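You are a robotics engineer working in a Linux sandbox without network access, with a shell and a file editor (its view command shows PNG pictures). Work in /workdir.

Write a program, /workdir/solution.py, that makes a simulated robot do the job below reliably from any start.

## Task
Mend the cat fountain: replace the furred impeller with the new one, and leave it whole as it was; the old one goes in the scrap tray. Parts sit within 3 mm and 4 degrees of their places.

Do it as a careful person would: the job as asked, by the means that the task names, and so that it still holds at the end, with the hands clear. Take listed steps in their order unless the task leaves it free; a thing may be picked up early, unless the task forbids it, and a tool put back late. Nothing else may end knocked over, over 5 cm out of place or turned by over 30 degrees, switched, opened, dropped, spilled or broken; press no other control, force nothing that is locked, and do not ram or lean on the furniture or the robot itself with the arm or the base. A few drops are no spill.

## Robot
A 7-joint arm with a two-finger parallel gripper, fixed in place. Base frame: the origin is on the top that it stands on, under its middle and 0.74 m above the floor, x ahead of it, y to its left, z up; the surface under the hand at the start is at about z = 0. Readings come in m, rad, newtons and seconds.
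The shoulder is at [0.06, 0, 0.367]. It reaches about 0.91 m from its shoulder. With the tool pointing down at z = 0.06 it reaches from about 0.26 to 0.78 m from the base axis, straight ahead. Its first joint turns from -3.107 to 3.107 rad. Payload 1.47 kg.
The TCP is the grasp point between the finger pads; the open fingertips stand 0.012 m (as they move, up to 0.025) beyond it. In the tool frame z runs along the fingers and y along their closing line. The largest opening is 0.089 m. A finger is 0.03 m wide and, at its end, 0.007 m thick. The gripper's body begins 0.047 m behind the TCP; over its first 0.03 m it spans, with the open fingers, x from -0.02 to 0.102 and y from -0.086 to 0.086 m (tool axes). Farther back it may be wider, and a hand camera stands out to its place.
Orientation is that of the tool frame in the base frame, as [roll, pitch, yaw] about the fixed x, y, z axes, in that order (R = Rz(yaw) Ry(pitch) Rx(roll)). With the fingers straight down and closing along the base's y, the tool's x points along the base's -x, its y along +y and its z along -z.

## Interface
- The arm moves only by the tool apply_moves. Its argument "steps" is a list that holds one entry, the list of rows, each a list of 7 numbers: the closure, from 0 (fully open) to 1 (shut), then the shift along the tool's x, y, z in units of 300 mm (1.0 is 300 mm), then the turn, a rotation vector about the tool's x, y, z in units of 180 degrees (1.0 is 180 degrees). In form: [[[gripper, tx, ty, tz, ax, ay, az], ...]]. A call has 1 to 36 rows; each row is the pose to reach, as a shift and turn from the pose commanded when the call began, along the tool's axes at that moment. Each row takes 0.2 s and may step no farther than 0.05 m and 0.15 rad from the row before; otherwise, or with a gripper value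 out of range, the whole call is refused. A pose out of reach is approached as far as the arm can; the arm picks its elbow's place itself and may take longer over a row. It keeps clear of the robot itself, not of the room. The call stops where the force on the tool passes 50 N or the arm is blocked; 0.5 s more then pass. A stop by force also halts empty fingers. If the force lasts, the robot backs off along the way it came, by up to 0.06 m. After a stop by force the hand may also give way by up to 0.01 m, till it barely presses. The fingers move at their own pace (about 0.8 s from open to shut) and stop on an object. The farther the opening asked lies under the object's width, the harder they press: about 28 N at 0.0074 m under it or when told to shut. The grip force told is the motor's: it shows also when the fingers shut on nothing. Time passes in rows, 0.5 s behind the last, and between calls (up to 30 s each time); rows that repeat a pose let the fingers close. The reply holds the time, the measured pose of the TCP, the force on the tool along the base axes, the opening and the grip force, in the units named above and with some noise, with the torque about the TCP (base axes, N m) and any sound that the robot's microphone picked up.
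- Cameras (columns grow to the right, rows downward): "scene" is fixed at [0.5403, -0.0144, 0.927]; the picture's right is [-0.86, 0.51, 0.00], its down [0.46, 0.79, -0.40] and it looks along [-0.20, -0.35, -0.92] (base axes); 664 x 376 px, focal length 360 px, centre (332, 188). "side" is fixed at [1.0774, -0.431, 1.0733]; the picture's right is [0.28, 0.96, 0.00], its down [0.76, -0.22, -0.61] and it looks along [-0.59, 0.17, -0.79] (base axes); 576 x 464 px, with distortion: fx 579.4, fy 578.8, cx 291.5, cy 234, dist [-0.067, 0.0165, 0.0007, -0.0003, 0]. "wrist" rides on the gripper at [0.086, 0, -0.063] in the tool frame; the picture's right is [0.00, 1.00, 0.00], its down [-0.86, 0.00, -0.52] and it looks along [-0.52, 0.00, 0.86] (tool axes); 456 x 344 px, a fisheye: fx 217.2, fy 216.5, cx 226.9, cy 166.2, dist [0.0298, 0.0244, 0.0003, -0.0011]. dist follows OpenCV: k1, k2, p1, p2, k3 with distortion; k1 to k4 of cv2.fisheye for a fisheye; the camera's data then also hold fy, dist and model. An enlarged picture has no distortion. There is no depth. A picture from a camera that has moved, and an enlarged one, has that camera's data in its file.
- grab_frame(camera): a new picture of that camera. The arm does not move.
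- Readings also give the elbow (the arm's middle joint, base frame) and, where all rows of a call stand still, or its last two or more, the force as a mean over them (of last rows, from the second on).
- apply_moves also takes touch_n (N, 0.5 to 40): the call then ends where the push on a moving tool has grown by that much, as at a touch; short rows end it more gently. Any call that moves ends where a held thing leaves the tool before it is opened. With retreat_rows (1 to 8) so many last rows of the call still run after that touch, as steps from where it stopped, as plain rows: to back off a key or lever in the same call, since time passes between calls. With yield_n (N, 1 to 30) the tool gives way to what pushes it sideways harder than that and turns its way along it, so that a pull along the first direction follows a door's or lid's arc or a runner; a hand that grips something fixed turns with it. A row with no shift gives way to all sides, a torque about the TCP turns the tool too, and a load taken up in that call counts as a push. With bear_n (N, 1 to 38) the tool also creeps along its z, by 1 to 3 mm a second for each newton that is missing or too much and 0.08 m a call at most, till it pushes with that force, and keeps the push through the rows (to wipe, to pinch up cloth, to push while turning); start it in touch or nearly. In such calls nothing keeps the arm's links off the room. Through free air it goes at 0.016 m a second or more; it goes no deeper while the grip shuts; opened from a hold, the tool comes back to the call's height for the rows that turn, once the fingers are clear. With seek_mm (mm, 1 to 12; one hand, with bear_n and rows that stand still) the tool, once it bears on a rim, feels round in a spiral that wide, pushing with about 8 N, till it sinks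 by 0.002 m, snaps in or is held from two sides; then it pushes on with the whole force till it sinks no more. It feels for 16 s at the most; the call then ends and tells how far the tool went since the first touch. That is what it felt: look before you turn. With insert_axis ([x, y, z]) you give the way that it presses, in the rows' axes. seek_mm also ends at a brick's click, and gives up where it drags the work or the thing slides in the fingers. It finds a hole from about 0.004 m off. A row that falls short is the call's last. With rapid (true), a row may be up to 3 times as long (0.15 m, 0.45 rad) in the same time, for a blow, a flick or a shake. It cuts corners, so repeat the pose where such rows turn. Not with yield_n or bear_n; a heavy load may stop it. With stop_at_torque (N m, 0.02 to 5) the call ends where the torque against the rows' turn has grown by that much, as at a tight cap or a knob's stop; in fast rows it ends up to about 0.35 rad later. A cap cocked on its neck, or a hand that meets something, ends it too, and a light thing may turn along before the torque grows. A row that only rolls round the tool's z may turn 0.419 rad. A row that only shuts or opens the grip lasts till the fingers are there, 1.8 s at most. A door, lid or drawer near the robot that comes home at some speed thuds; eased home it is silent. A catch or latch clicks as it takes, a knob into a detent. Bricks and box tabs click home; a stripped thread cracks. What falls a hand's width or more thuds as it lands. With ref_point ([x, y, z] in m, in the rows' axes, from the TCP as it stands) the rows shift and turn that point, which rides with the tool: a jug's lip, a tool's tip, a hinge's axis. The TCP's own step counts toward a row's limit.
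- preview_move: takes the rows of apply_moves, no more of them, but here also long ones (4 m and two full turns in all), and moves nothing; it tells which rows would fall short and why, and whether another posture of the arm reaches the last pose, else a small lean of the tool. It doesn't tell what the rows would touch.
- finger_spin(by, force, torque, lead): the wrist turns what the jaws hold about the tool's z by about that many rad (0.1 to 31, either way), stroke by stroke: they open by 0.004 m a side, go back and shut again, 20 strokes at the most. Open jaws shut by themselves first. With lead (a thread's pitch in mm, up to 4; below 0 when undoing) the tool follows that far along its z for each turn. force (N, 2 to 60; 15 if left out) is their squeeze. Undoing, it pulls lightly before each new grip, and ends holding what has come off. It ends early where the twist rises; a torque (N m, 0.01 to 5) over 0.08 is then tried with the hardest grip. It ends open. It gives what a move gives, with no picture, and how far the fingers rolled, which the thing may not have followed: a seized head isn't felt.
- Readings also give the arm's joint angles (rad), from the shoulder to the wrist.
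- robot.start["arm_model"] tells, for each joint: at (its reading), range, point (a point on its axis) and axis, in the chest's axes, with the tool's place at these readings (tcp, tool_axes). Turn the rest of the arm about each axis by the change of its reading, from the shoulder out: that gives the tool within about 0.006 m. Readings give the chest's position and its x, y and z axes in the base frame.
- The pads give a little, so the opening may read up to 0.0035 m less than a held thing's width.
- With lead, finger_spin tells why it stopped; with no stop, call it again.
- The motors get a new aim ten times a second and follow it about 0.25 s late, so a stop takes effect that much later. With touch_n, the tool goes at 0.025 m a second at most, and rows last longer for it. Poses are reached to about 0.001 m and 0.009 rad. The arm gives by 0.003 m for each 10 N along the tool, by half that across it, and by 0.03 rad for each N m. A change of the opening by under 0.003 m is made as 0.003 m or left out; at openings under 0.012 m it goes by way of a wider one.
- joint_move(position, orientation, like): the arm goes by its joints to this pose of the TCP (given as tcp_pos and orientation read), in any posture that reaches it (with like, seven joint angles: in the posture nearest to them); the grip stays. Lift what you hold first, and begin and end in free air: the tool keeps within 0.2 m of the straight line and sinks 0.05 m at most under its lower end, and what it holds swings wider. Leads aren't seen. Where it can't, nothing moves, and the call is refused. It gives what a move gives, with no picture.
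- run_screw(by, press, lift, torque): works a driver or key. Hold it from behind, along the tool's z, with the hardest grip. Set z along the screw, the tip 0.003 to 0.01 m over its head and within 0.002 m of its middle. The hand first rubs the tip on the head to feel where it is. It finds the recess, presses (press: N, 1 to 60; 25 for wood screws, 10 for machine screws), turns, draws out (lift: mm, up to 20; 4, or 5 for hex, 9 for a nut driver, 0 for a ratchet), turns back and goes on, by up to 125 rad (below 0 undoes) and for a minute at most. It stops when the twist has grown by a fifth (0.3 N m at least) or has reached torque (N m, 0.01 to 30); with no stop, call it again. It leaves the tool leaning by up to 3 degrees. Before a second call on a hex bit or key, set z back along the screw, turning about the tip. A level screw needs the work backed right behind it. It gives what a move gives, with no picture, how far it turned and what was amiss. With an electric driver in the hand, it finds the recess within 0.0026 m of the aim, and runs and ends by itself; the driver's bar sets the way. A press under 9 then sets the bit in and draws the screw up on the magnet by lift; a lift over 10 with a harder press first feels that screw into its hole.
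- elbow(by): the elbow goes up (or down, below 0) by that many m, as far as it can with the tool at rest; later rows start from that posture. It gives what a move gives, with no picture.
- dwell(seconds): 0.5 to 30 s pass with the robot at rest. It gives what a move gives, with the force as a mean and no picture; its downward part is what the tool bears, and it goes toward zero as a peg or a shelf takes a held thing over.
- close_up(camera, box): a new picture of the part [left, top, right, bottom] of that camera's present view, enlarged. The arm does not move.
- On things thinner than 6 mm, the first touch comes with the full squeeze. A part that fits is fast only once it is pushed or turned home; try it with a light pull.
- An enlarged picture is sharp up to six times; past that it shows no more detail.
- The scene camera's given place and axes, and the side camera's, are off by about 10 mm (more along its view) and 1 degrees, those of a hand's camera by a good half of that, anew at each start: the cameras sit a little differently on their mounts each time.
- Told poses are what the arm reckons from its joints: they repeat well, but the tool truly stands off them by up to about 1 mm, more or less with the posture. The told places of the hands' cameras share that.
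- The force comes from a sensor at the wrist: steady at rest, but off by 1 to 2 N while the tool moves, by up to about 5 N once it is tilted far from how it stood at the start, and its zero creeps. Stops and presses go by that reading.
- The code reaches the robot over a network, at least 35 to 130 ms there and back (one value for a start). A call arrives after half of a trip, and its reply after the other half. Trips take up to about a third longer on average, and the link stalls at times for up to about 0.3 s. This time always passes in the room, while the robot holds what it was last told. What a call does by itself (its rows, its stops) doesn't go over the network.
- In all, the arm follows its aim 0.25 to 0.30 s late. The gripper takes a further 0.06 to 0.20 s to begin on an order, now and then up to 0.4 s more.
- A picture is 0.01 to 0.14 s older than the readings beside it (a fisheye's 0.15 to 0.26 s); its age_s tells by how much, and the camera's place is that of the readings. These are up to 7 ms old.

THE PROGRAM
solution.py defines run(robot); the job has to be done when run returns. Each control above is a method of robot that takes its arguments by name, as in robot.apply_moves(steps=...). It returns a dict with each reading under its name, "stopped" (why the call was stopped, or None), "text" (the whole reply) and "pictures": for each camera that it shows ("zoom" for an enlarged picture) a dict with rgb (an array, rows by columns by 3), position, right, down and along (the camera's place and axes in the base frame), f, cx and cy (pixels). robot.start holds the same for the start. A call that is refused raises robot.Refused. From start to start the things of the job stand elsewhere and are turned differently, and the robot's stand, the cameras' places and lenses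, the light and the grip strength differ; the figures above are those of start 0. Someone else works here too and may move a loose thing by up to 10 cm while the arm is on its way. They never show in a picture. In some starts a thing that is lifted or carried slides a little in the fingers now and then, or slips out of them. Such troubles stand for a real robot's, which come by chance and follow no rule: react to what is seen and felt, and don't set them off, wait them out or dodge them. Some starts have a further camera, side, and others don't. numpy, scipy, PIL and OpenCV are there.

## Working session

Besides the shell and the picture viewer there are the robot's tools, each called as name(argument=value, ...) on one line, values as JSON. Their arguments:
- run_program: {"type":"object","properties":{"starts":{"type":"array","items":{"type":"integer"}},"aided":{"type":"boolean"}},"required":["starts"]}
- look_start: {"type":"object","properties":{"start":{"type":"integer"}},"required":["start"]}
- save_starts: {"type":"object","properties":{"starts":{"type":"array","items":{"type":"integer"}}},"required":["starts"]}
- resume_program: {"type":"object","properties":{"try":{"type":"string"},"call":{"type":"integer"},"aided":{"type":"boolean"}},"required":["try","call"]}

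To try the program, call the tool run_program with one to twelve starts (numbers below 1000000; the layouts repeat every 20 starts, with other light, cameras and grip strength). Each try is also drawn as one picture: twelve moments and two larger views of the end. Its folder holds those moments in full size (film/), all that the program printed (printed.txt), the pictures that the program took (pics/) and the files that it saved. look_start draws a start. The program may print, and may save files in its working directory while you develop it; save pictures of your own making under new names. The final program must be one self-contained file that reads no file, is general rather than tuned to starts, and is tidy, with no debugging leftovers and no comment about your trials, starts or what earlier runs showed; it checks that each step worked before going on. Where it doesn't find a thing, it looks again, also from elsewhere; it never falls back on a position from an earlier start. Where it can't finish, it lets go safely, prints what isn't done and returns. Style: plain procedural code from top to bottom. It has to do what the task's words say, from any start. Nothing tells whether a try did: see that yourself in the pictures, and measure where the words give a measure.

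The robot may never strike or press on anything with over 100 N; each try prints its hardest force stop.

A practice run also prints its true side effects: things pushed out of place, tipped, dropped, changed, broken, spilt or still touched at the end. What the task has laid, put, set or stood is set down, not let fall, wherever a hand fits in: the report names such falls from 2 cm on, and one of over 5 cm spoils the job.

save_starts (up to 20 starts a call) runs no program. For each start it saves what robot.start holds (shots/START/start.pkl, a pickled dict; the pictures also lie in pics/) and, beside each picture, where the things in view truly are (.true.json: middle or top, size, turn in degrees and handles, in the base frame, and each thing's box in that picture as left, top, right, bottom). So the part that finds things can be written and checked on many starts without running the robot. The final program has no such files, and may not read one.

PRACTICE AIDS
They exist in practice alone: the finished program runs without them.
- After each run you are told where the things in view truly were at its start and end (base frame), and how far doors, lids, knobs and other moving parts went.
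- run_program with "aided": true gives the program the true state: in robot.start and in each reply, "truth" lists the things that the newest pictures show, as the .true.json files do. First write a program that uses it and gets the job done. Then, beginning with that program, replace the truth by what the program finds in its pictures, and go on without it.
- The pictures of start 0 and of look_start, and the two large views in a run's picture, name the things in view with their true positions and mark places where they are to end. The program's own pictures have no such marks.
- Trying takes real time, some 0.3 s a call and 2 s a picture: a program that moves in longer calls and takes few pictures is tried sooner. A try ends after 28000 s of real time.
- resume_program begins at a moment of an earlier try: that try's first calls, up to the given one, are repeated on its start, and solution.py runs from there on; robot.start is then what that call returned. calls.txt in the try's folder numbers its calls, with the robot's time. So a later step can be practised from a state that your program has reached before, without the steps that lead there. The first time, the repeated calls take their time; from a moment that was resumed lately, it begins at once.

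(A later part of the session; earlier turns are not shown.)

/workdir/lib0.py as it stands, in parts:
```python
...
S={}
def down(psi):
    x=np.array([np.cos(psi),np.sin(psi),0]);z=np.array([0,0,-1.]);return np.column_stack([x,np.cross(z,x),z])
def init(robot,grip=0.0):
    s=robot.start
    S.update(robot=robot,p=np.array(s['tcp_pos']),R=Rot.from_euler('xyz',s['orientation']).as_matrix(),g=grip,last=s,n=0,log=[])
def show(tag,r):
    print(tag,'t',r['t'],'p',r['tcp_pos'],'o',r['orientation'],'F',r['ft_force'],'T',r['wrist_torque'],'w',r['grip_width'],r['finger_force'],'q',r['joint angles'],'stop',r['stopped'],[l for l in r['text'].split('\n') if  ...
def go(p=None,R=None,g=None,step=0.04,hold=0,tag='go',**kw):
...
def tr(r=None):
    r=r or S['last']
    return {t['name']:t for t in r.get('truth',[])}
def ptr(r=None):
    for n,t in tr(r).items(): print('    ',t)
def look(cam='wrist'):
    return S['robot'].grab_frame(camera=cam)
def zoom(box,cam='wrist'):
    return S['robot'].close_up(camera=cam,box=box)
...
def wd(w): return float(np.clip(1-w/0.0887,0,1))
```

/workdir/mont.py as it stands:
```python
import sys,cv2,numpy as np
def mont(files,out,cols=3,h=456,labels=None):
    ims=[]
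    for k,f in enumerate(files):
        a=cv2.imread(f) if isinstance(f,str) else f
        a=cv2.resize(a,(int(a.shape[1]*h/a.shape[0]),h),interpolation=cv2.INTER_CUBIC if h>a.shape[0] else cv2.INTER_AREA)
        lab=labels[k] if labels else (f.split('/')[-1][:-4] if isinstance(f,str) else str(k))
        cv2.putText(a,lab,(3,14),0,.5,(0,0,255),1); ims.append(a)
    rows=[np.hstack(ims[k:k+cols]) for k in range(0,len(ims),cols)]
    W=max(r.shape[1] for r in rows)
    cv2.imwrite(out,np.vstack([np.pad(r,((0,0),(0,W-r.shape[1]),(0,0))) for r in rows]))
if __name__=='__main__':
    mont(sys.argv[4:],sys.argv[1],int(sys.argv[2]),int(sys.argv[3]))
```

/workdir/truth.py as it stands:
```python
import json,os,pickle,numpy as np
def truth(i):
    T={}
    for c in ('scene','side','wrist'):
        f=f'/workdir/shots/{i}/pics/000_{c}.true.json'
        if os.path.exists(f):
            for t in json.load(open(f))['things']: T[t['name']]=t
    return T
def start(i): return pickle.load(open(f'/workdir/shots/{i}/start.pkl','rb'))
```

View /workdir/v1.png

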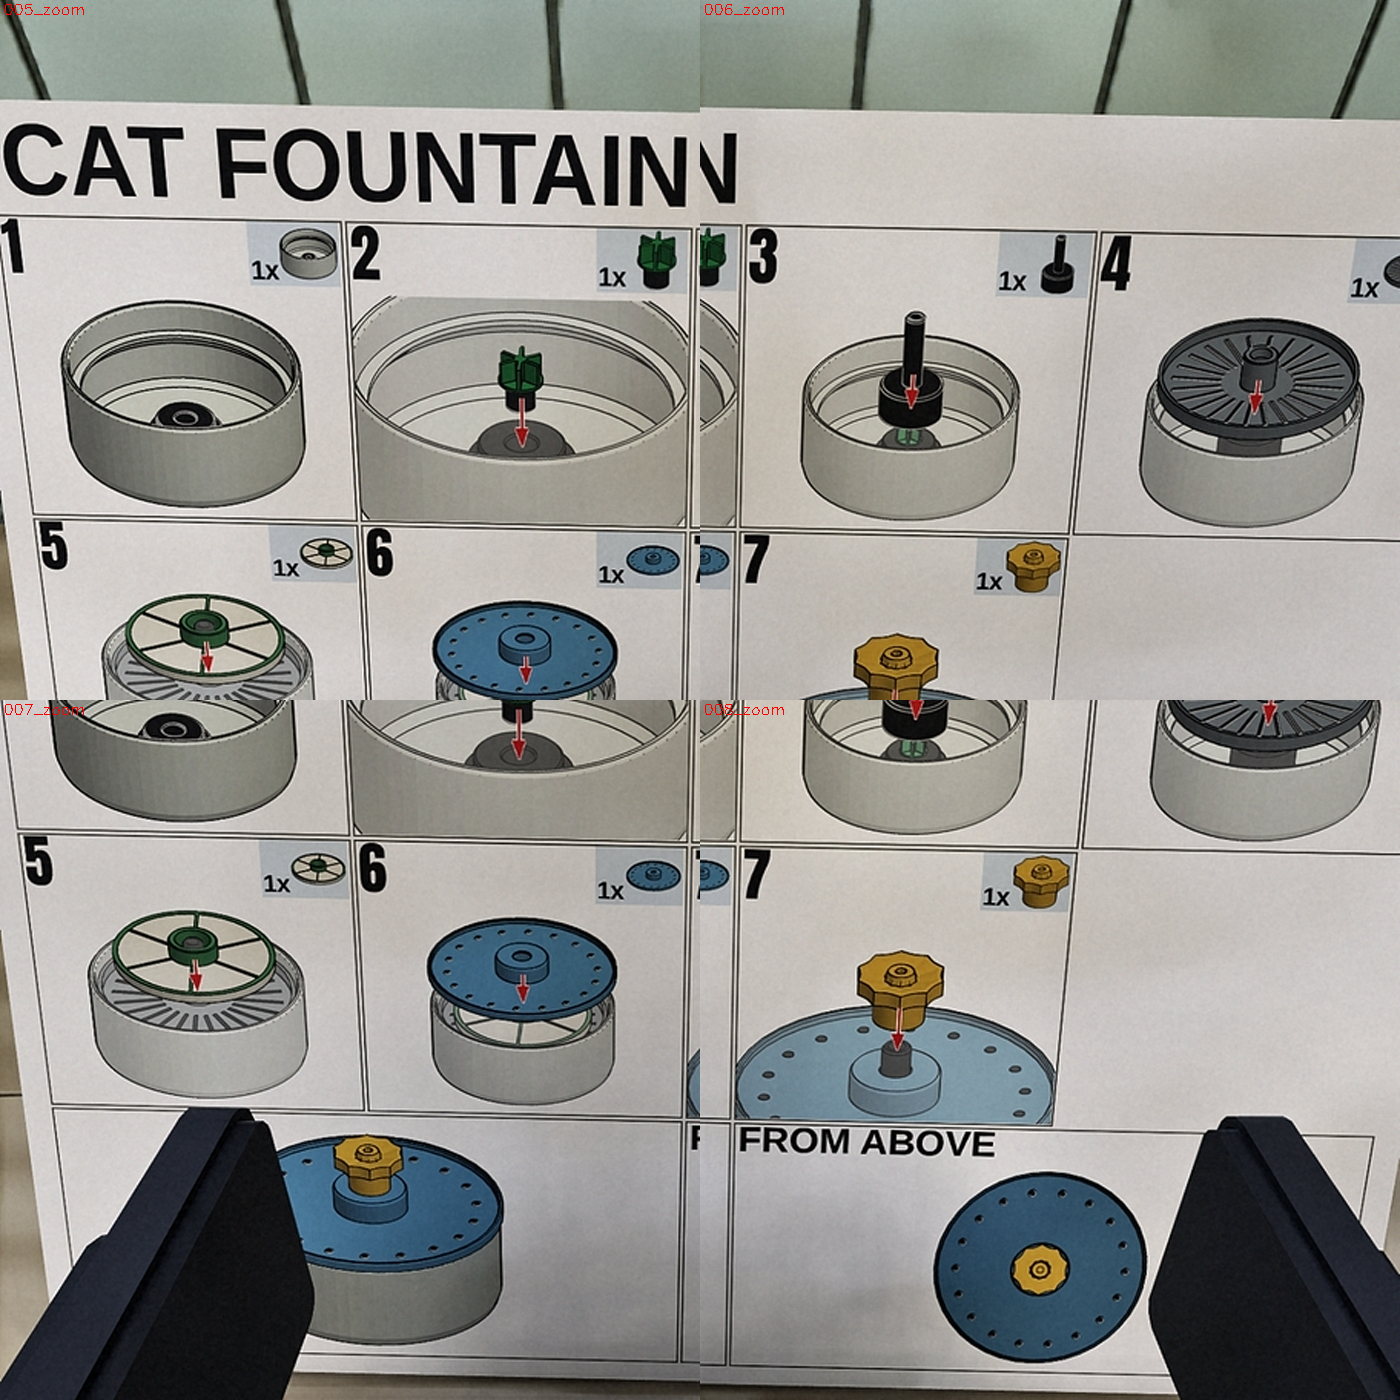

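```bash
cd /workdir; cat > ortho.py <<'E'
from truth import *
import cv2
from mont import mont
def proj(pic,P):
    d=np.asarray(P)-pic['position']
    x,y,z=d@pic['right'],d@pic['down'],d@pic['along']
    return np.stack([pic['cx']+pic['f']*x/z,pic['cy']+pic['f']*y/z],-1)
ims=[]
for i in range(20):
    s=start(i);T=truth(i);pic=s['pictures']['scene']
    ya=np.radians(T['scrap tray inside']['yaw']); t=np.array(T['scrap tray inside']['top']); b=np.array(T['fountain basin']['centre'])
    u=np.array([np.cos(ya),np.sin(ya),0]); 
    if (b-t)@u<0:u=-u
    v=np.cross([0,0,1],u); t[2]=0
    res=0.003
    U,V=np.meshgrid(np.arange(-0.4,1.1,res),np.arange(-0.45,0.45,res))
    P=t-U[...,None]*-u+V[...,None]*v
    uv=proj(pic,P).astype(np.float32)
    o=cv2.remap(pic['rgb'][...,::-1].copy(),uv[...,0],uv[...,1],1)
    px=lambda p:(int(((np.array(p)-t)@u+0.4)/res),int(((np.array(p)-t)@v+0.45)/res))
    for r in (0.2,0.72): cv2.circle(o,px([0.06,0,0]),int(r/res),(0,0,255),1)
    cv2.circle(o,px([b[0],b[1],0]),int(.09/res),(255,0,255),1)
    L=T['cat fountain leaflet'];c=np.array(L['centre']);c[2]=0;a=np.radians(L['yaw']);e=np.array([np.cos(a),np.sin(a),0]);f=np.cross([0,0,1],e)
    cv2.polylines(o,[np.array([px(c+e*.21*p+f*.0965*q) for p,q in((1,1),(1,-1),(-1,-1),(-1,1))])],True,(255,0,255))
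    ims.append(o[:,::-1].copy())
    print(i,'robot uv',np.round([(np.array([.06,0,0])-t)@u,(np.array([.06,0,0])-t)@v],3),'basin',np.round([(b-t)@u,(b-t)@v],3),'imp',np.round([(T['new impeller']['centre']-t)@u,(T['new impeller']['centre']-t)@v],3),'leaf',np.round([(c-t)@u,(c-t)@v],3))
mont(ims,'v1.png',4,300)
E
python3 ortho.py
```

```text
0 robot uv [-0.197 -0.037] basin [0.336 0.046] imp [0.361 0.219] leaf [ 0.303 -0.202]
1 robot uv [-0.247  0.062] basin [0.286 0.097] imp [0.499 0.052] leaf [ 0.233 -0.239]
2 robot uv [-0.19 -0.02] basin [0.301 0.093] imp [0.465 0.124] leaf [ 0.386 -0.201]
3 robot uv [-0.197  0.012] basin [0.371 0.045] imp [ 0.58 -0.03] leaf [ 0.228 -0.206]
4 robot uv [0.7  0.12] basin [0.332 0.021] imp [0.453 0.214] leaf [ 0.313 -0.24 ]
5 robot uv [-0.19 -0.02] basin [0.336 0.095] imp [0.544 0.178] leaf [ 0.308 -0.265]
6 robot uv [-0.148 -0.037] basin [0.347 0.009] imp [0.344 0.253] leaf [ 0.339 -0.231]
7 robot uv [-0.198 -0.023] basin [0.286 0.033] imp [0.548 0.223] leaf [ 0.221 -0.284]
8 robot uv [-0.19 -0.02] basin [0.379 0.041] imp [0.436 0.253] leaf [ 0.31  -0.221]
9 robot uv [-0.247  0.212] basin [ 0.399 -0.006] imp [0.216 0.197] leaf [ 0.293 -0.253]
10 robot uv [-0.247 -0.088] basin [0.303 0.108] imp [0.451 0.106] leaf [ 0.342 -0.141]
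11 robot uv [-0.197  0.012] basin [0.293 0.013] imp [0.398 0.252] leaf [ 0.219 -0.252]
12 robot uv [-0.247  0.212] basin [0.321 0.018] imp [0.475 0.098] leaf [ 0.237 -0.286]Traceback (most recent call last):
  File "/workdir/ortho.py", line 23, in <module>
    L=T['cat fountain leaflet'];c=np.array(L['centre']);c[2]=0;a=np.radians(L['yaw']);e=np.array([np.cos(a),np.sin(a),0]);f=np.cross([0,0,1],e)
      ~^^^^^^^^^^^^^^^^^^^^^^^^
KeyError: 'cat fountain leaflet'
```

View /workdir/v1.png

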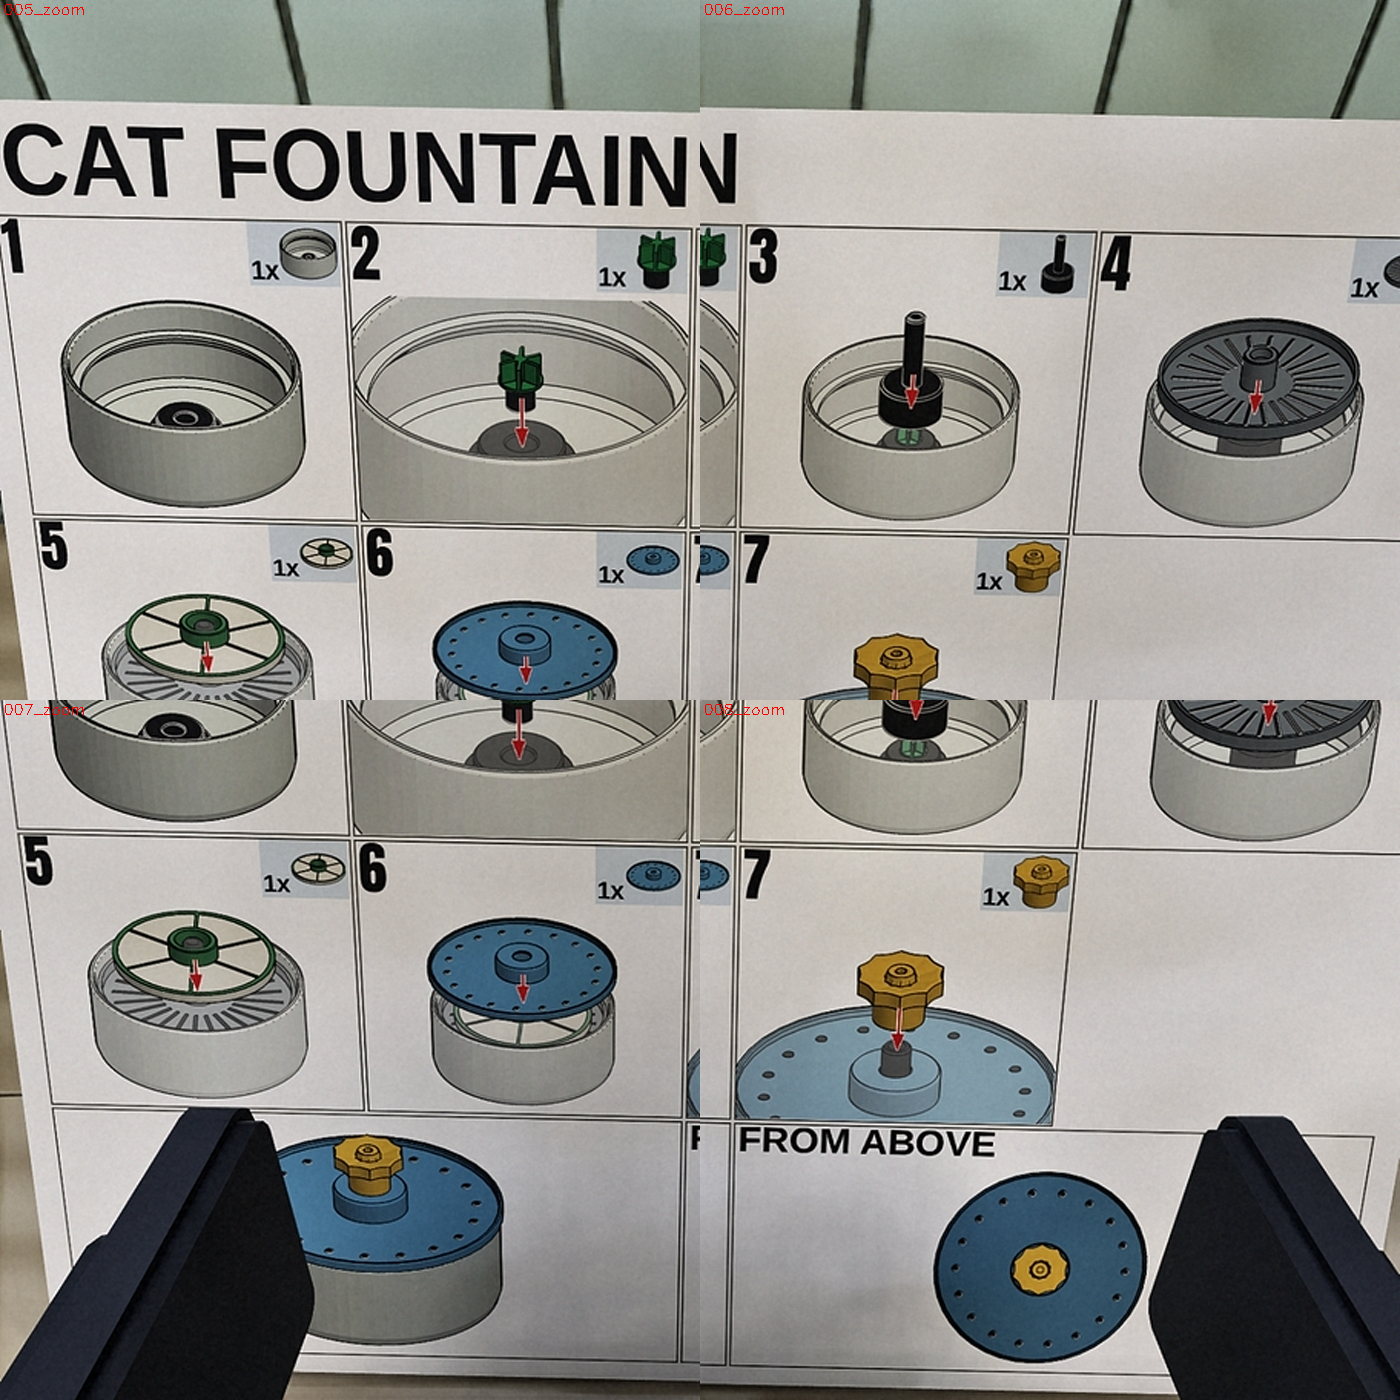

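```bash
cd /workdir; sed -i "s/L=T\['cat fountain leaflet'\]/L=T.get('cat fountain leaflet',{'centre':[5,5,0],'yaw':0})/" ortho.py; python3 ortho.py | tail -7
```

```text
13 robot uv [-0.247 -0.038] basin [0.321 0.132] imp [ 0.424 -0.024] leaf [-0.29  6.99]
14 robot uv [ 0.66 -0.12] basin [0.308 0.163] imp [ 0.188 -0.024] leaf [-4.34  4.82]
15 robot uv [-0.197  0.012] basin [0.318 0.157] imp [0.221 0.021] leaf [-0.24   7.041]
16 robot uv [-0.247  0.212] basin [0.315 0.155] imp [0.44  0.057] leaf [-0.29   7.241]
17 robot uv [-0.29 -0.07] basin [0.303 0.09 ] imp [ 0.484 -0.027] leaf [-5.29  4.87]
18 robot uv [-0.148  0.112] basin [0.317 0.162] imp [0.163 0.06 ] leaf [-0.19   7.141]
19 robot uv [0.7  0.12] basin [0.312 0.023] imp [0.533 0.204] leaf [ 0.28  -0.278]
```

View /workdir/v1.png

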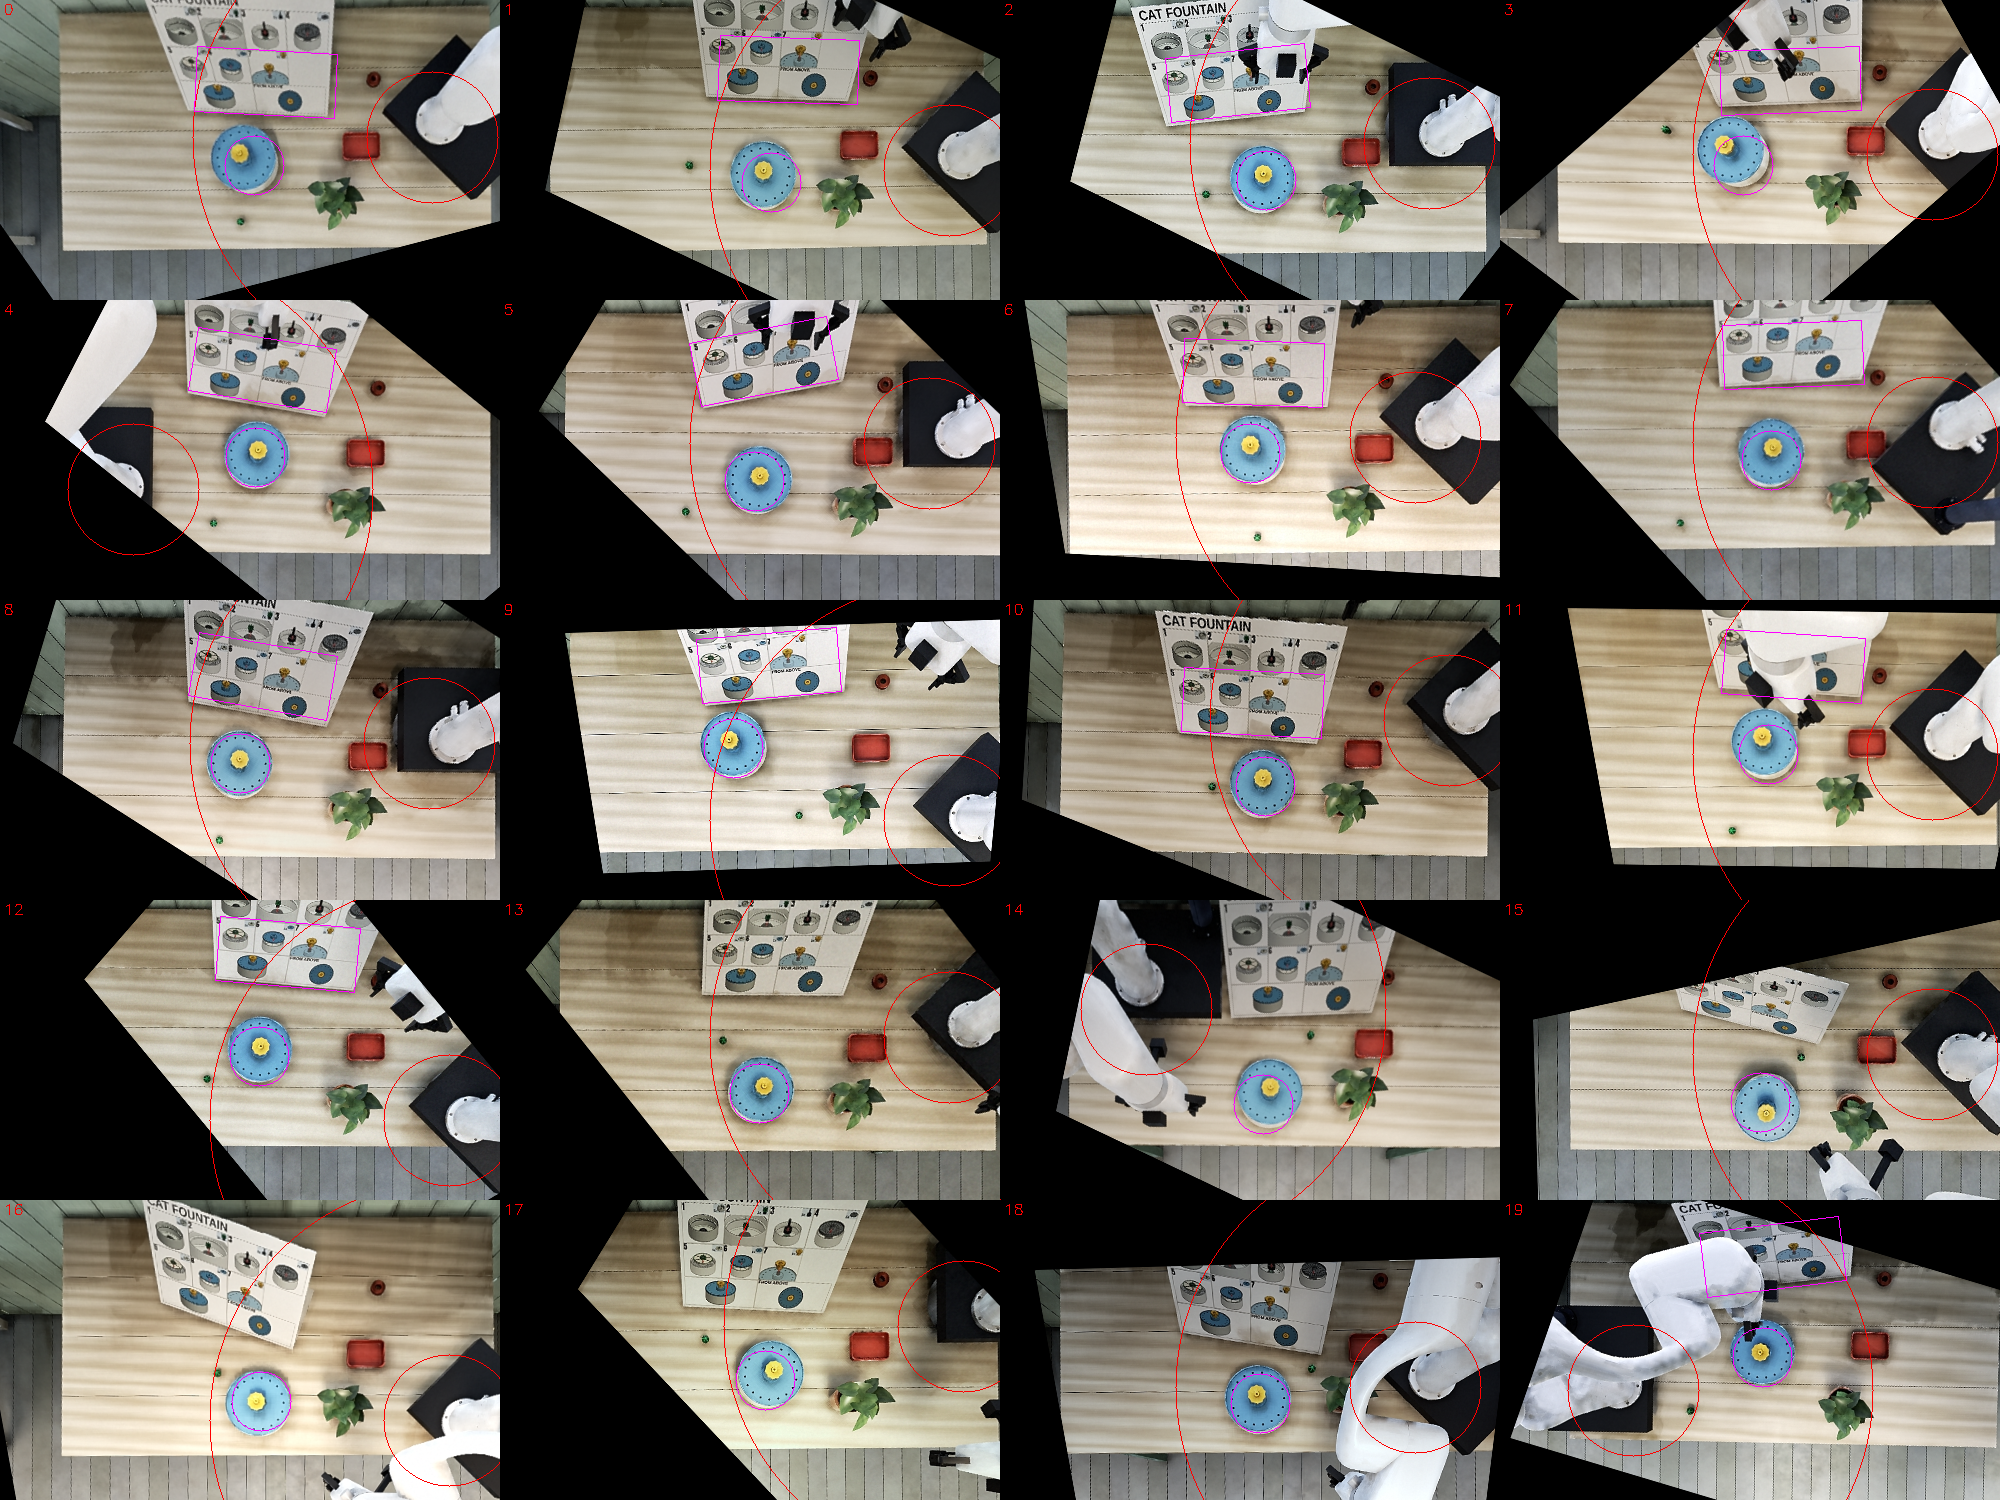

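```bash
cd /workdir; cat >> lib0.py <<'E'
def fk(q,M=None):
    M=M or S['M']
    R=np.eye(3);t=np.zeros(3);pts=[];axs=[]
    for a,p,d in zip(M['axis'],M['point'],np.array(q)-M['at']):
        a=np.array(a)/np.linalg.norm(a);p=np.array(p)
        pts.append(R@p+t);axs.append(R@a)
        Rj=Rot.from_rotvec(a*d).as_matrix()
        t=t+R@(p-Rj@p);R=R@Rj
    off=np.array([0,0,.367])
    return R@np.array(M['tcp'])+t+off,R@np.array(M['tool_axes']).T,np.array(pts)+off,np.array(axs)
def ik(p,R,M=None):
    az=np.arctan2(p[1],p[0]-.06); psi=np.arctan2(R[1,0],R[0,0])
    q=np.array([az,0.2,0,1.8,0,1.1,(az-psi+np.pi)%(2*np.pi)-np.pi]); free=[0,1,3,4,5,6]
    for _ in range(60):
        a,B,pts,axs=fk(q,M)
        e=np.r_[p-a,Rot.from_matrix(R@B.T).as_rotvec()*.3]
        if np.linalg.norm(e)<1e-5:break
        J=np.vstack([np.cross(axs,a-pts).T,axs.T*.3])[:,free]
        q[free]+=np.clip(J.T@np.linalg.solve(J@J.T+1e-4*np.eye(6),e),-.3,.3)
    return q,np.linalg.norm(e)
def jm(p,R):
    S['M']=S['robot'].start['arm_model'] if 'arm_model' in S['robot'].start else S['M']
    q,e=ik(np.array(p),R)
    r=S['robot'].joint_move(position=[float(v) for v in p],orientation=[float(v) for v in Rot.from_matrix(R).as_euler('xyz')],like=[float(v) for v in q])
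    print('ik',q.round(2),e); S['p'],S['R']=np.array(p,float),R; S['last']=r; show('jm',r); return r
def tip(w): return 0.012+np.sqrt(.055**2-(w/2-.0089)**2)-.042
def zoomat(P,half):
    r=S['last'];R=Rot.from_euler('xyz',r['orientation']).as_matrix()
    d=R.T@(np.array(P)-r['tcp_pos'])-[.086,0,-.063]
    c=np.array([[0,1,0],[-.8551,0,-.5184],[-.5184,0,.8551]])@d
    th=np.arctan2(np.hypot(c[0],c[1]),c[2]);k=217*th*(1+.03*th*th)/np.hypot(c[0],c[1])
    u,v=226.9+k*c[0],166.2+k*c[1]
    return zoom([float(max(0,u-half)),float(max(0,v-half)),float(min(456,u+half)),float(min(344,v+half))])
E
python3 - <<'E'
import sys; sys.path.insert(0,'/workdir')
from lib0 import *; from truth import *
M=start(0)['arm_model']
for i in (1,7,14,15):
    s=start(i); print(fk(s['joint angles'],M)[0].round(4), s['tcp_pos'])
print(fk(np.zeros(7),M)); print(M['range'])
for z in (0.03,0.06,0.12,0.2,0.3,0.4):
  for lean in (0,.2,.4):
    ok=[]
    for r in np.arange(.1,.95,.01):
        R=Rot.from_rotvec([0,-lean,0]).as_matrix()@down(0)
        q,e=ik(np.array([.06+r,0,z]),R,M)
        rg=np.array(M['range'])
        if e<1e-3 and (q>rg[:,0]).all() and (q<rg[:,1]).all(): ok.append(r)
    print(z,lean,round(min(ok),2),round(max(ok),2))
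E
```

```text
[ 0.1993 -0.3626  0.3516] [0.1989, -0.3623, 0.3509]
[0.3964 0.0145 0.3677] [0.3969, 0.0146, 0.3681]
[0.4417 0.1359 0.2909] [0.4417, 0.1364, 0.2913]
[ 0.4441 -0.1333  0.377 ] [0.4442, -0.1332, 0.377]
(array([-4.09726258e-02,  1.17488673e-04,  1.24942581e+00]), array([[-1.00000007e+00,  3.47940808e-05,  1.14540810e-04],
       [-3.47956533e-05, -1.00000010e+00, -1.37233519e-05],
       [ 1.14620339e-04, -1.37273384e-05,  1.00000001e+00]]), array([[ 6.00000000e-02,  0.00000000e+00,  3.67000000e-01],
       [ 6.00000000e-02,  0.00000000e+00,  3.67000000e-01],
       [ 5.99558838e-02,  1.14406111e-05,  6.60005184e-01],
       [ 1.12460039e-01, -1.82582823e-05,  6.60058169e-01],
       [ 3.49810875e-02,  1.59855316e-05,  1.00260204e+00],
       [ 3.49810875e-02,  1.59855316e-05,  1.00260204e+00],
       [-4.09897536e-02,  4.95044392e-05,  1.09962580e+00]]), array([[ 0.00000000e+00,  0.00000000e+00,  1.00000000e+00],
       [ 1.98381757e-05,  1.00000000e+00,  0.00000000e+00],
       [ 4.48492236e-05, -2.58304100e-05,  9.99999999e-01],
       [ 4.78373760e-06,  9.99999999e-01, -3.80195327e-05],
       [ 7.40847028e-05,  6.68385945e-05,  9.99999995e-01],
       [ 2.33127539e-07,  1.00000000e+00, -1.32975305e-05],
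       [ 1.14540808e-04, -1.37233516e-05,  9.99999993e-01]]))
[[-3.05433, 3.05433], [-2.02458, 2.05949], [-3.05433, 3.05433], [-0.05236, 3.15905], [-3.05433, 3.05433], [-1.65806, 3.10669], [-3.05433, 3.05433]]
0.03 0 0.18 0.71
0.03 0.2 0.22 0.76
0.03 0.4 0.28 0.8
0.06 0 0.2 0.72
0.06 0.2 0.24 0.76
0.06 0.4 0.28 0.8
0.12 0 0.21 0.72
0.12 0.2 0.26 0.77
0.12 0.4 0.3 0.81
0.2 0 0.19 0.72
0.2 0.2 0.25 0.77
0.2 0.4 0.3 0.81
0.3 0 0.1 0.7
0.3 0.2 0.1 0.75
0.3 0.4 0.2 0.8
0.4 0 0.1 0.66
0.4 0.2 0.1 0.71
0.4 0.4 0.1 0.77
```

```bash
cd /workdir; cat > e.py <<'E'
def take(c,ztip,w,R,up,name):
    z=ztip+tip(w)
    go([c[0],c[1],z+0.05],R,g=wd(w+0.02),hold=2); look(); zoomat([c[0],c[1],ztip],60)
    go([c[0],c[1],z],hold=2,touch_n=6,tag='down'); 
    go(g=wd(w-0.012),tag='shut'); go(hold=2,tag='held'); look()
    for dz in (.001,.002,.003,.005,.008,.012,.02):
        go([c[0],c[1],z+dz],hold=2,tag='lift %.3f'%dz)
    ptr(look())
    go([c[0],c[1],z+up],hold=2); r=look(); ptr(r)
    return z
def run(robot):
    init(robot); T=tr(); c=np.array(T['fountain basin']['centre'])
    R=down(np.radians(-60))
    jm([c[0],c[1],0.33],R)
    z=take(c,0.101,0.047,R,0.05,'spout')
    look('side'); zoom([200,150,400,330],'side')
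    go([0.25,0.25,z+.05]); go([0.25,0.25,z-0.085]); go([0.25,0.25,z-0.1],touch_n=3,tag='set'); go(hold=2,tag='set'); go(g=wd(.07)); go([0.25,0.25,0.18]); ptr(look())
    go([c[0],c[1],0.18]);
    z=take(c,0.079,0.05,R,0.06,'dish')
    look('side'); zoom([200,150,400,330],'side')
    go([0.46,-0.095,z+.06]); go([0.46,-0.095,z-0.06]); go([0.46,-0.095,z-0.075],touch_n=3,tag='set'); go(hold=2,tag='set'); go(g=wd(.07)); go([0.46,-0.095,0.18]); ptr(look())
    go([c[0],c[1],0.15],hold=2);ptr(look()); zoomat([c[0],c[1],.07],110); zoomat([c[0],c[1],.07],45)
    go([c[0]+.04,c[1]-.07,0.15],hold=2);ptr(look()); zoomat([c[0],c[1],.07],45)
E
cat lib0.py e.py > solution.py
```

```text
(no output)
```

run_program(starts=[4], aided=true)

```text
start 4: the program ran to its end; ended at 65 s after 61 calls; force stops 0; side effects: none; picture: runs/004_start4/film.png
truly, at the start (base frame, m): fountain basin middle [0.428, 0.099, 0.036], turned 13.0 degrees; new impeller middle [0.307, -0.094, 0.014], turned -26.0 degrees; drinking dish middle [0.428, 0.099, 0.079], turned 13.0 degrees; flower spout middle [0.428, 0.099, 0.108], turned 13.0 degrees; scrap tray inside top [0.76, 0.12, 0.004], turned -180.0 degrees; cat fountain leaflet middle [0.447, 0.36, 0.133], turned -9.0 degrees
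truly, at the end (base frame, m): fountain basin middle [0.428, 0.099, 0.036], turned 13.0 degrees; new impeller middle [0.307, -0.094, 0.014], turned -26.0 degrees; filter carrier middle [0.428, 0.099, 0.065], turned 13.0 degrees; carbon filter middle [0.428, 0.099, 0.064], turned 13.0 degrees; drinking dish middle [0.46, -0.095, 0.013], turned 13.0 degrees; flower spout middle [0.25, 0.249, 0.016], turned 13.0 degrees; pump cover middle [0.428, 0.099, 0.064], turned 13.0 degrees; scrap tray inside top [0.76, 0.12, 0.004], turned -180.0 degrees; jade cutting middle [0.68, -0.06, 0.094], turned -162.0 degrees; cat fountain leaflet middle [0.447, 0.36, 0.133], turned -9.0 degrees; scrap tray middle [0.76, 0.12, 0.011], turned 0.0 degrees
er', 'centre': [0.428, 0.099, 0.064], 'size': [0.052, 0.052, 0.089], 'yaw': 13.0, 'tilt': 0, 'foot_top_z': [0.019, 0.108]}
     {'name': 'scrap tray inside', 'top': [0.76, 0.12, 0.004], 'size': [0.1, 0.07], 'yaw': -180.0}
     {'name': 'cat fountain leaflet', 'centre': [0.447, 0.36, 0.133], 'size': [0.42, 0.193, 0.265], 'yaw': -9.0, 'tilt': 0, 'foot_top_z': [0.0, 0.265]}
     {'name': 'jade cutting', 'centre': [0.68, -0.06, 0.094], 'size': [0.125, 0.128, 0.189], 'yaw': -162.0, 'tilt': 0, 'foot_top_z': [0.0, 0.189]}
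     {'name': 'scrap tray', 'centre': [0.76, 0.12, 0.011], 'size': [0.11, 0.08, 0.022], 'yaw': 0.0, 'tilt': 0, 'foot_top_z': [0.0, 0.022]}
go t 64.6 p [0.4681, 0.0281, 0.1506] o [-3.14, -0.002, -1.049] F [-0.7, 0.3, 0.2] T [-0.05, -0.11, 0.0] w 0.07 0.1 q [0.019, 0.129, 0.049, 2.471, -0.012, 0.539, 1.126] stop None ['mean force: [-0.48, -0.01, 0.3]', "joints allow a turn about the tool's z of: [1.92, -4.887]"]
     {'name': 'fountain basin', 'centre': [0.428, 0.099, 0.036], 'size': [0.176, 0.176, 0.072], 'yaw': 13.0, 'tilt': 0, 'foot_top_z': [0.0, 0.072]}
     {'name': 'new impeller', 'centre': [0.307, -0.094, 0.014], 'size': [0.022, 0.022, 0.027], 'yaw': -26.0, 'tilt': 0, 'foot_top_z': [0.0, 0.027]}
     {'name': 'filter carrier', 'centre': [0.428, 0.099, 0.065], 'size': [0.162, 0.162, 0.03], 'yaw': 13.0, 'tilt': 0, 'foot_top_z': [0.05, 0.08]}
     {'name': 'carbon filter', 'centre': [0.428, 0.099, 0.064], 'size': [0.132, 0.132, 0.022], 'yaw': 13.0, 'tilt': 0, 'foot_top_z': [0.053, 0.075]}
     {'name': 'drinking dish', 'centre': [0.46, -0.095, 0.013], 'size': [0.18, 0.18, 0.026], 'yaw': 13.0, 'tilt': 0, 'foot_top_z': [0.0, 0.026]}
     {'name': 'flower spout', 'centre': [0.25, 0.249, 0.016], 'size': [0.047, 0.047, 0.031], 'yaw': 13.0, 'tilt': 0, 'foot_top_z': [0.0, 0.031]}
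     {'name': 'pump cover', 'centre': [0.428, 0.099, 0.064], 'size': [0.052, 0.052, 0.089], 'yaw': 13.0, 'tilt': 0, 'foot_top_z': [0.019, 0.108]}
     {'name': 'scrap tray inside', 'top': [0.76, 0.12, 0.004], 'size': [0.1, 0.07], 'yaw': -180.0}
     {'name': 'jade cutting', 'centre': [0.68, -0.06, 0.094], 'size': [0.125, 0.128, 0.189], 'yaw': -162.0, 'tilt': 0, 'foot_top_z': [0.0, 0.189]}
     {'name': 'cat fountain leaflet', 'centre': [0.447, 0.36, 0.133], 'size': [0.42, 0.193, 0.265], 'yaw': -9.0, 'tilt': 0, 'foot_top_z': [0.0, 0.265]}
     {'name': 'scrap tray', 'centre': [0.76, 0.12, 0.011], 'size': [0.11, 0.08, 0.022], 'yaw': 0.0, 'tilt': 0, 'foot_top_z': [0.0, 0.022]}
```

```bash
cd /workdir; sed -i "s/^def show(tag,r):/def show(tag,r):\n    print(tag,r['t'],'p',r['tcp_pos'],'F',r.get('mean force',r['ft_force']),'T',r['wrist_torque'],'w',r['grip_width'],r['finger_force'],r['stopped'] or '',*[l for l in r['text'].split('\\\\n') if l.split(':')[0] not in ('t','tcp_pos','orientation','ft_force','wrist_torque','grip_width','finger_force','joint angles','elbow','chest position','chest axes','mean force') and not l.startswith('joints allow')])\ndef show2(tag,r):/; s/for n,t in tr(r).items(): print('    ',t)/print('   TRUTH',' | '.join('%s %s y%s t%s'%(n,t.get('centre'),t['yaw'],t.get('tilt')) for n,t in tr(r).items() if n.split()[-1] in ('basin','impeller','dish','spout','cover','carrier','filter')))/" lib0.py
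grep -v "^     {" runs/004_start4/printed.txt | sed -E "s/ o \[[^]]*\]//; s/ q \[[^]]*\]//; s/\"joints allow[^\"]*\"//; s/stop None//; s/ F \[[^]]*\]//" | cut -c1-220; ls runs/004_start4/pics | grep png | tr '\n' ' '; cd runs/004_start4/pics; python3 /workdir/mont.py /workdir/v1.png 4 380 $(ls *.png | tail -n +4)
```

```text
ik [ 0.26 -0.3   0.    2.34 -0.    1.1   1.31] 8.161373022479968e-08
jm t 5.0 p [0.4281, 0.0987, 0.3294] T [0.01, -0.12, 0.0] w 0.0888 0.0  []
go t 6.9 p [0.4278, 0.0993, 0.1735] T [0.0, -0.07, 0.01] w 0.0668 0.0  ['mean force: [-0.07, 0.12, -0.22]', ]
down t 10.2 p [0.4277, 0.0992, 0.1238] T [0.02, -0.09, 0.01] w 0.0668 0.0  ['mean force: [-0.42, -0.14, 0.35]', ]
shut t 11.4 p [0.4278, 0.0992, 0.1241] T [0.01, -0.08, 0.01] w 0.0464 27.6  ['mean force: [-0.52, -0.19, 0.68]', ]
held t 12.7 p [0.4278, 0.0992, 0.1241] T [0.02, -0.08, 0.0] w 0.0464 27.5  ['mean force: [-0.44, -0.14, 0.95]', ]
lift 0.001 t 14.1 p [0.4276, 0.0994, 0.1249] T [0.01, -0.06, 0.0] w 0.0464 27.7  ['mean force: [-0.19, -0.11, 0.68]', ]
lift 0.002 t 15.3 p [0.4274, 0.0994, 0.1258] T [0.04, -0.01, 0.0] w 0.0464 28.2  ['mean force: [-0.06, -0.42, 0.3]', ]
lift 0.003 t 16.6 p [0.4284, 0.0989, 0.1265] T [-0.03, -0.08, 0.0] w 0.0464 27.6  ['mean force: [-0.75, 1.17, -0.17]', ]
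lift 0.005 t 17.9 p [0.4281, 0.0988, 0.1283] T [0.0, -0.1, 0.0] w 0.0464 27.8  ['mean force: [-0.69, 0.43, 0.16]', ]
lift 0.008 t 19.1 p [0.4279, 0.0989, 0.132] T [-0.04, -0.08, -0.01] w 0.0464 28.7  ['mean force: [-0.45, 0.3, -0.11]', ]
lift 0.012 t 20.4 p [0.4281, 0.0988, 0.1357] T [0.05, -0.07, 0.0] w 0.0464 27.9  ['mean force: [-0.4, -0.19, -0.15]', ]
lift 0.020 t 21.7 p [0.4281, 0.0989, 0.1438] T [-0.01, -0.08, 0.0] w 0.0464 27.9  ['mean force: [-0.56, 0.01, 0.24]', ]
go t 23.1 p [0.4282, 0.0989, 0.1739] T [-0.01, -0.05, 0.0] w 0.0464 27.6  ['mean force: [-0.65, 0.04, 0.49]', ]
go t 25.4 p [0.2494, 0.2497, 0.174] T [0.0, -0.1, 0.0] w 0.0464 27.3  []
go t 26.9 p [0.2505, 0.25, 0.0385] T [-0.06, -0.03, 0.01] w 0.0464 28.2  []
set t 28.2 p [0.2502, 0.2496, 0.0319] T [-0.03, -0.04, 0.01] w 0.0464 27.8 stop stopped in row 1: the force on the tool changed by as much as was asked; the commanded pose now lies on the row's line, as far along as the 
set t 29.5 p [0.2503, 0.2497, 0.0319] T [-0.04, -0.03, 0.0] w 0.0464 27.6  ['mean force: [-0.37, 0.19, 0.86]', ]
go t 30.7 p [0.2503, 0.2497, 0.0319] T [-0.03, -0.04, 0.0] w 0.07 0.1  ['mean force: [-0.25, 0.23, 0.65]', ]
go t 32.2 p [0.2489, 0.2502, 0.1794] T [-0.1, -0.07, 0.01] w 0.07 0.0  []
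go t 34.3 p [0.428, 0.099, 0.1799] T [-0.03, -0.06, 0.0] w 0.07 0.1  []
go t 35.6 p [0.4271, 0.0991, 0.1514] T [-0.03, -0.05, 0.0] w 0.07 0.1  ['mean force: [-0.2, 0.27, 0.23]', ]
down t 38.9 p [0.4279, 0.0999, 0.1013] T [-0.06, -0.02, 0.01] w 0.07 0.1  ['mean force: [-0.18, 0.4, 0.24]', ]
shut t 40.1 p [0.4279, 0.0998, 0.1014] T [-0.03, -0.06, -0.01] w 0.0488 27.9  ['mean force: [-0.13, 0.41, 0.44]', ]
held t 41.4 p [0.4279, 0.0999, 0.1014] T [0.0, -0.06, 0.01] w 0.0488 27.3  ['mean force: [-0.17, 0.38, 0.61]', ]
lift 0.001 t 42.8 p [0.428, 0.0998, 0.1022] T [-0.05, -0.08, 0.01] w 0.0488 27.4  ['mean force: [-0.58, 0.4, -0.05]', ]
lift 0.002 t 44.0 p [0.4278, 0.0997, 0.1029] T [-0.01, -0.06, 0.01] w 0.0488 28.2  ['mean force: [-0.45, 0.18, -0.16]', ]
lift 0.003 t 45.3 p [0.4278, 0.0998, 0.1046] T [-0.04, -0.12, 0.0] w 0.0488 27.5  ['mean force: [-0.78, 0.28, -0.67]', ]
lift 0.005 t 46.6 p [0.4275, 0.0997, 0.1061] T [0.02, -0.1, 0.0] w 0.0488 28.5  ['mean force: [-0.61, 0.03, -0.76]', ]
lift 0.008 t 47.9 p [0.4275, 0.0995, 0.1088] T [-0.03, -0.01, 0.0] w 0.0488 27.7  ['mean force: [-0.14, 0.15, -0.96]', ]
lift 0.012 t 49.1 p [0.4276, 0.0997, 0.1135] T [-0.08, -0.11, 0.0] w 0.0488 27.8  ['mean force: [-0.64, 0.25, -0.94]', ]
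lift 0.020 t 50.4 p [0.4277, 0.0998, 0.1216] T [-0.01, -0.1, 0.0] w 0.0488 28.1  ['mean force: [-0.71, 0.08, -0.77]', ]
go t 51.8 p [0.4275, 0.0995, 0.1617] T [-0.01, -0.03, 0.0] w 0.0488 27.8  ['mean force: [-0.74, 0.02, -0.39]', ]
go t 53.9 p [0.4597, -0.095, 0.1613] T [-0.05, -0.08, 0.01] w 0.0488 27.8  []
go t 55.2 p [0.4595, -0.0947, 0.0413] T [0.01, -0.07, 0.0] w 0.0488 27.8  []
set t 56.4 p [0.4594, -0.094, 0.0352] T [0.01, -0.19, 0.0] w 0.0484 28.2 stop stopped in row 1: the force on the tool changed by as much as was asked; the commanded pose now lies on the row's line, as far along as the to
set t 57.7 p [0.4594, -0.094, 0.0352] T [0.03, -0.17, 0.01] w 0.0484 28.0  ['mean force: [-0.72, -0.03, -0.15]', ]
go t 59.0 p [0.4595, -0.094, 0.0352] T [0.02, -0.11, 0.0] w 0.07 0.0  ['mean force: [-0.68, -0.06, 0.02]', ]
go t 60.5 p [0.4595, -0.0959, 0.1807] T [-0.04, -0.08, -0.01] w 0.07 0.0  []
go t 62.6 p [0.4285, 0.0987, 0.1504] T [-0.02, -0.13, 0.0] w 0.07 0.1  ['mean force: [-0.82, 0.62, 0.13]', ]
go t 64.6 p [0.4681, 0.0281, 0.1506] T [-0.05, -0.11, 0.0] w 0.07 0.1  ['mean force: [-0.48, -0.01, 0.3]', ]
000_scene.png 000_side.png 000_wrist.png 004_wrist.png 005_zoom.png 010_wrist.png 020_wrist.png 022_wrist.png 023_side.png 024_zoom.png 033_wrist.png 036_wrist.png 037_zoom.png 042_wrist.png 052_wrist.png 054_wrist.png 055_side.png 056_zoom.png 065_wrist.png 067_wrist.png 068_zoom.png 069_zoom.png 071_wrist.png 072_zoom.png 
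```

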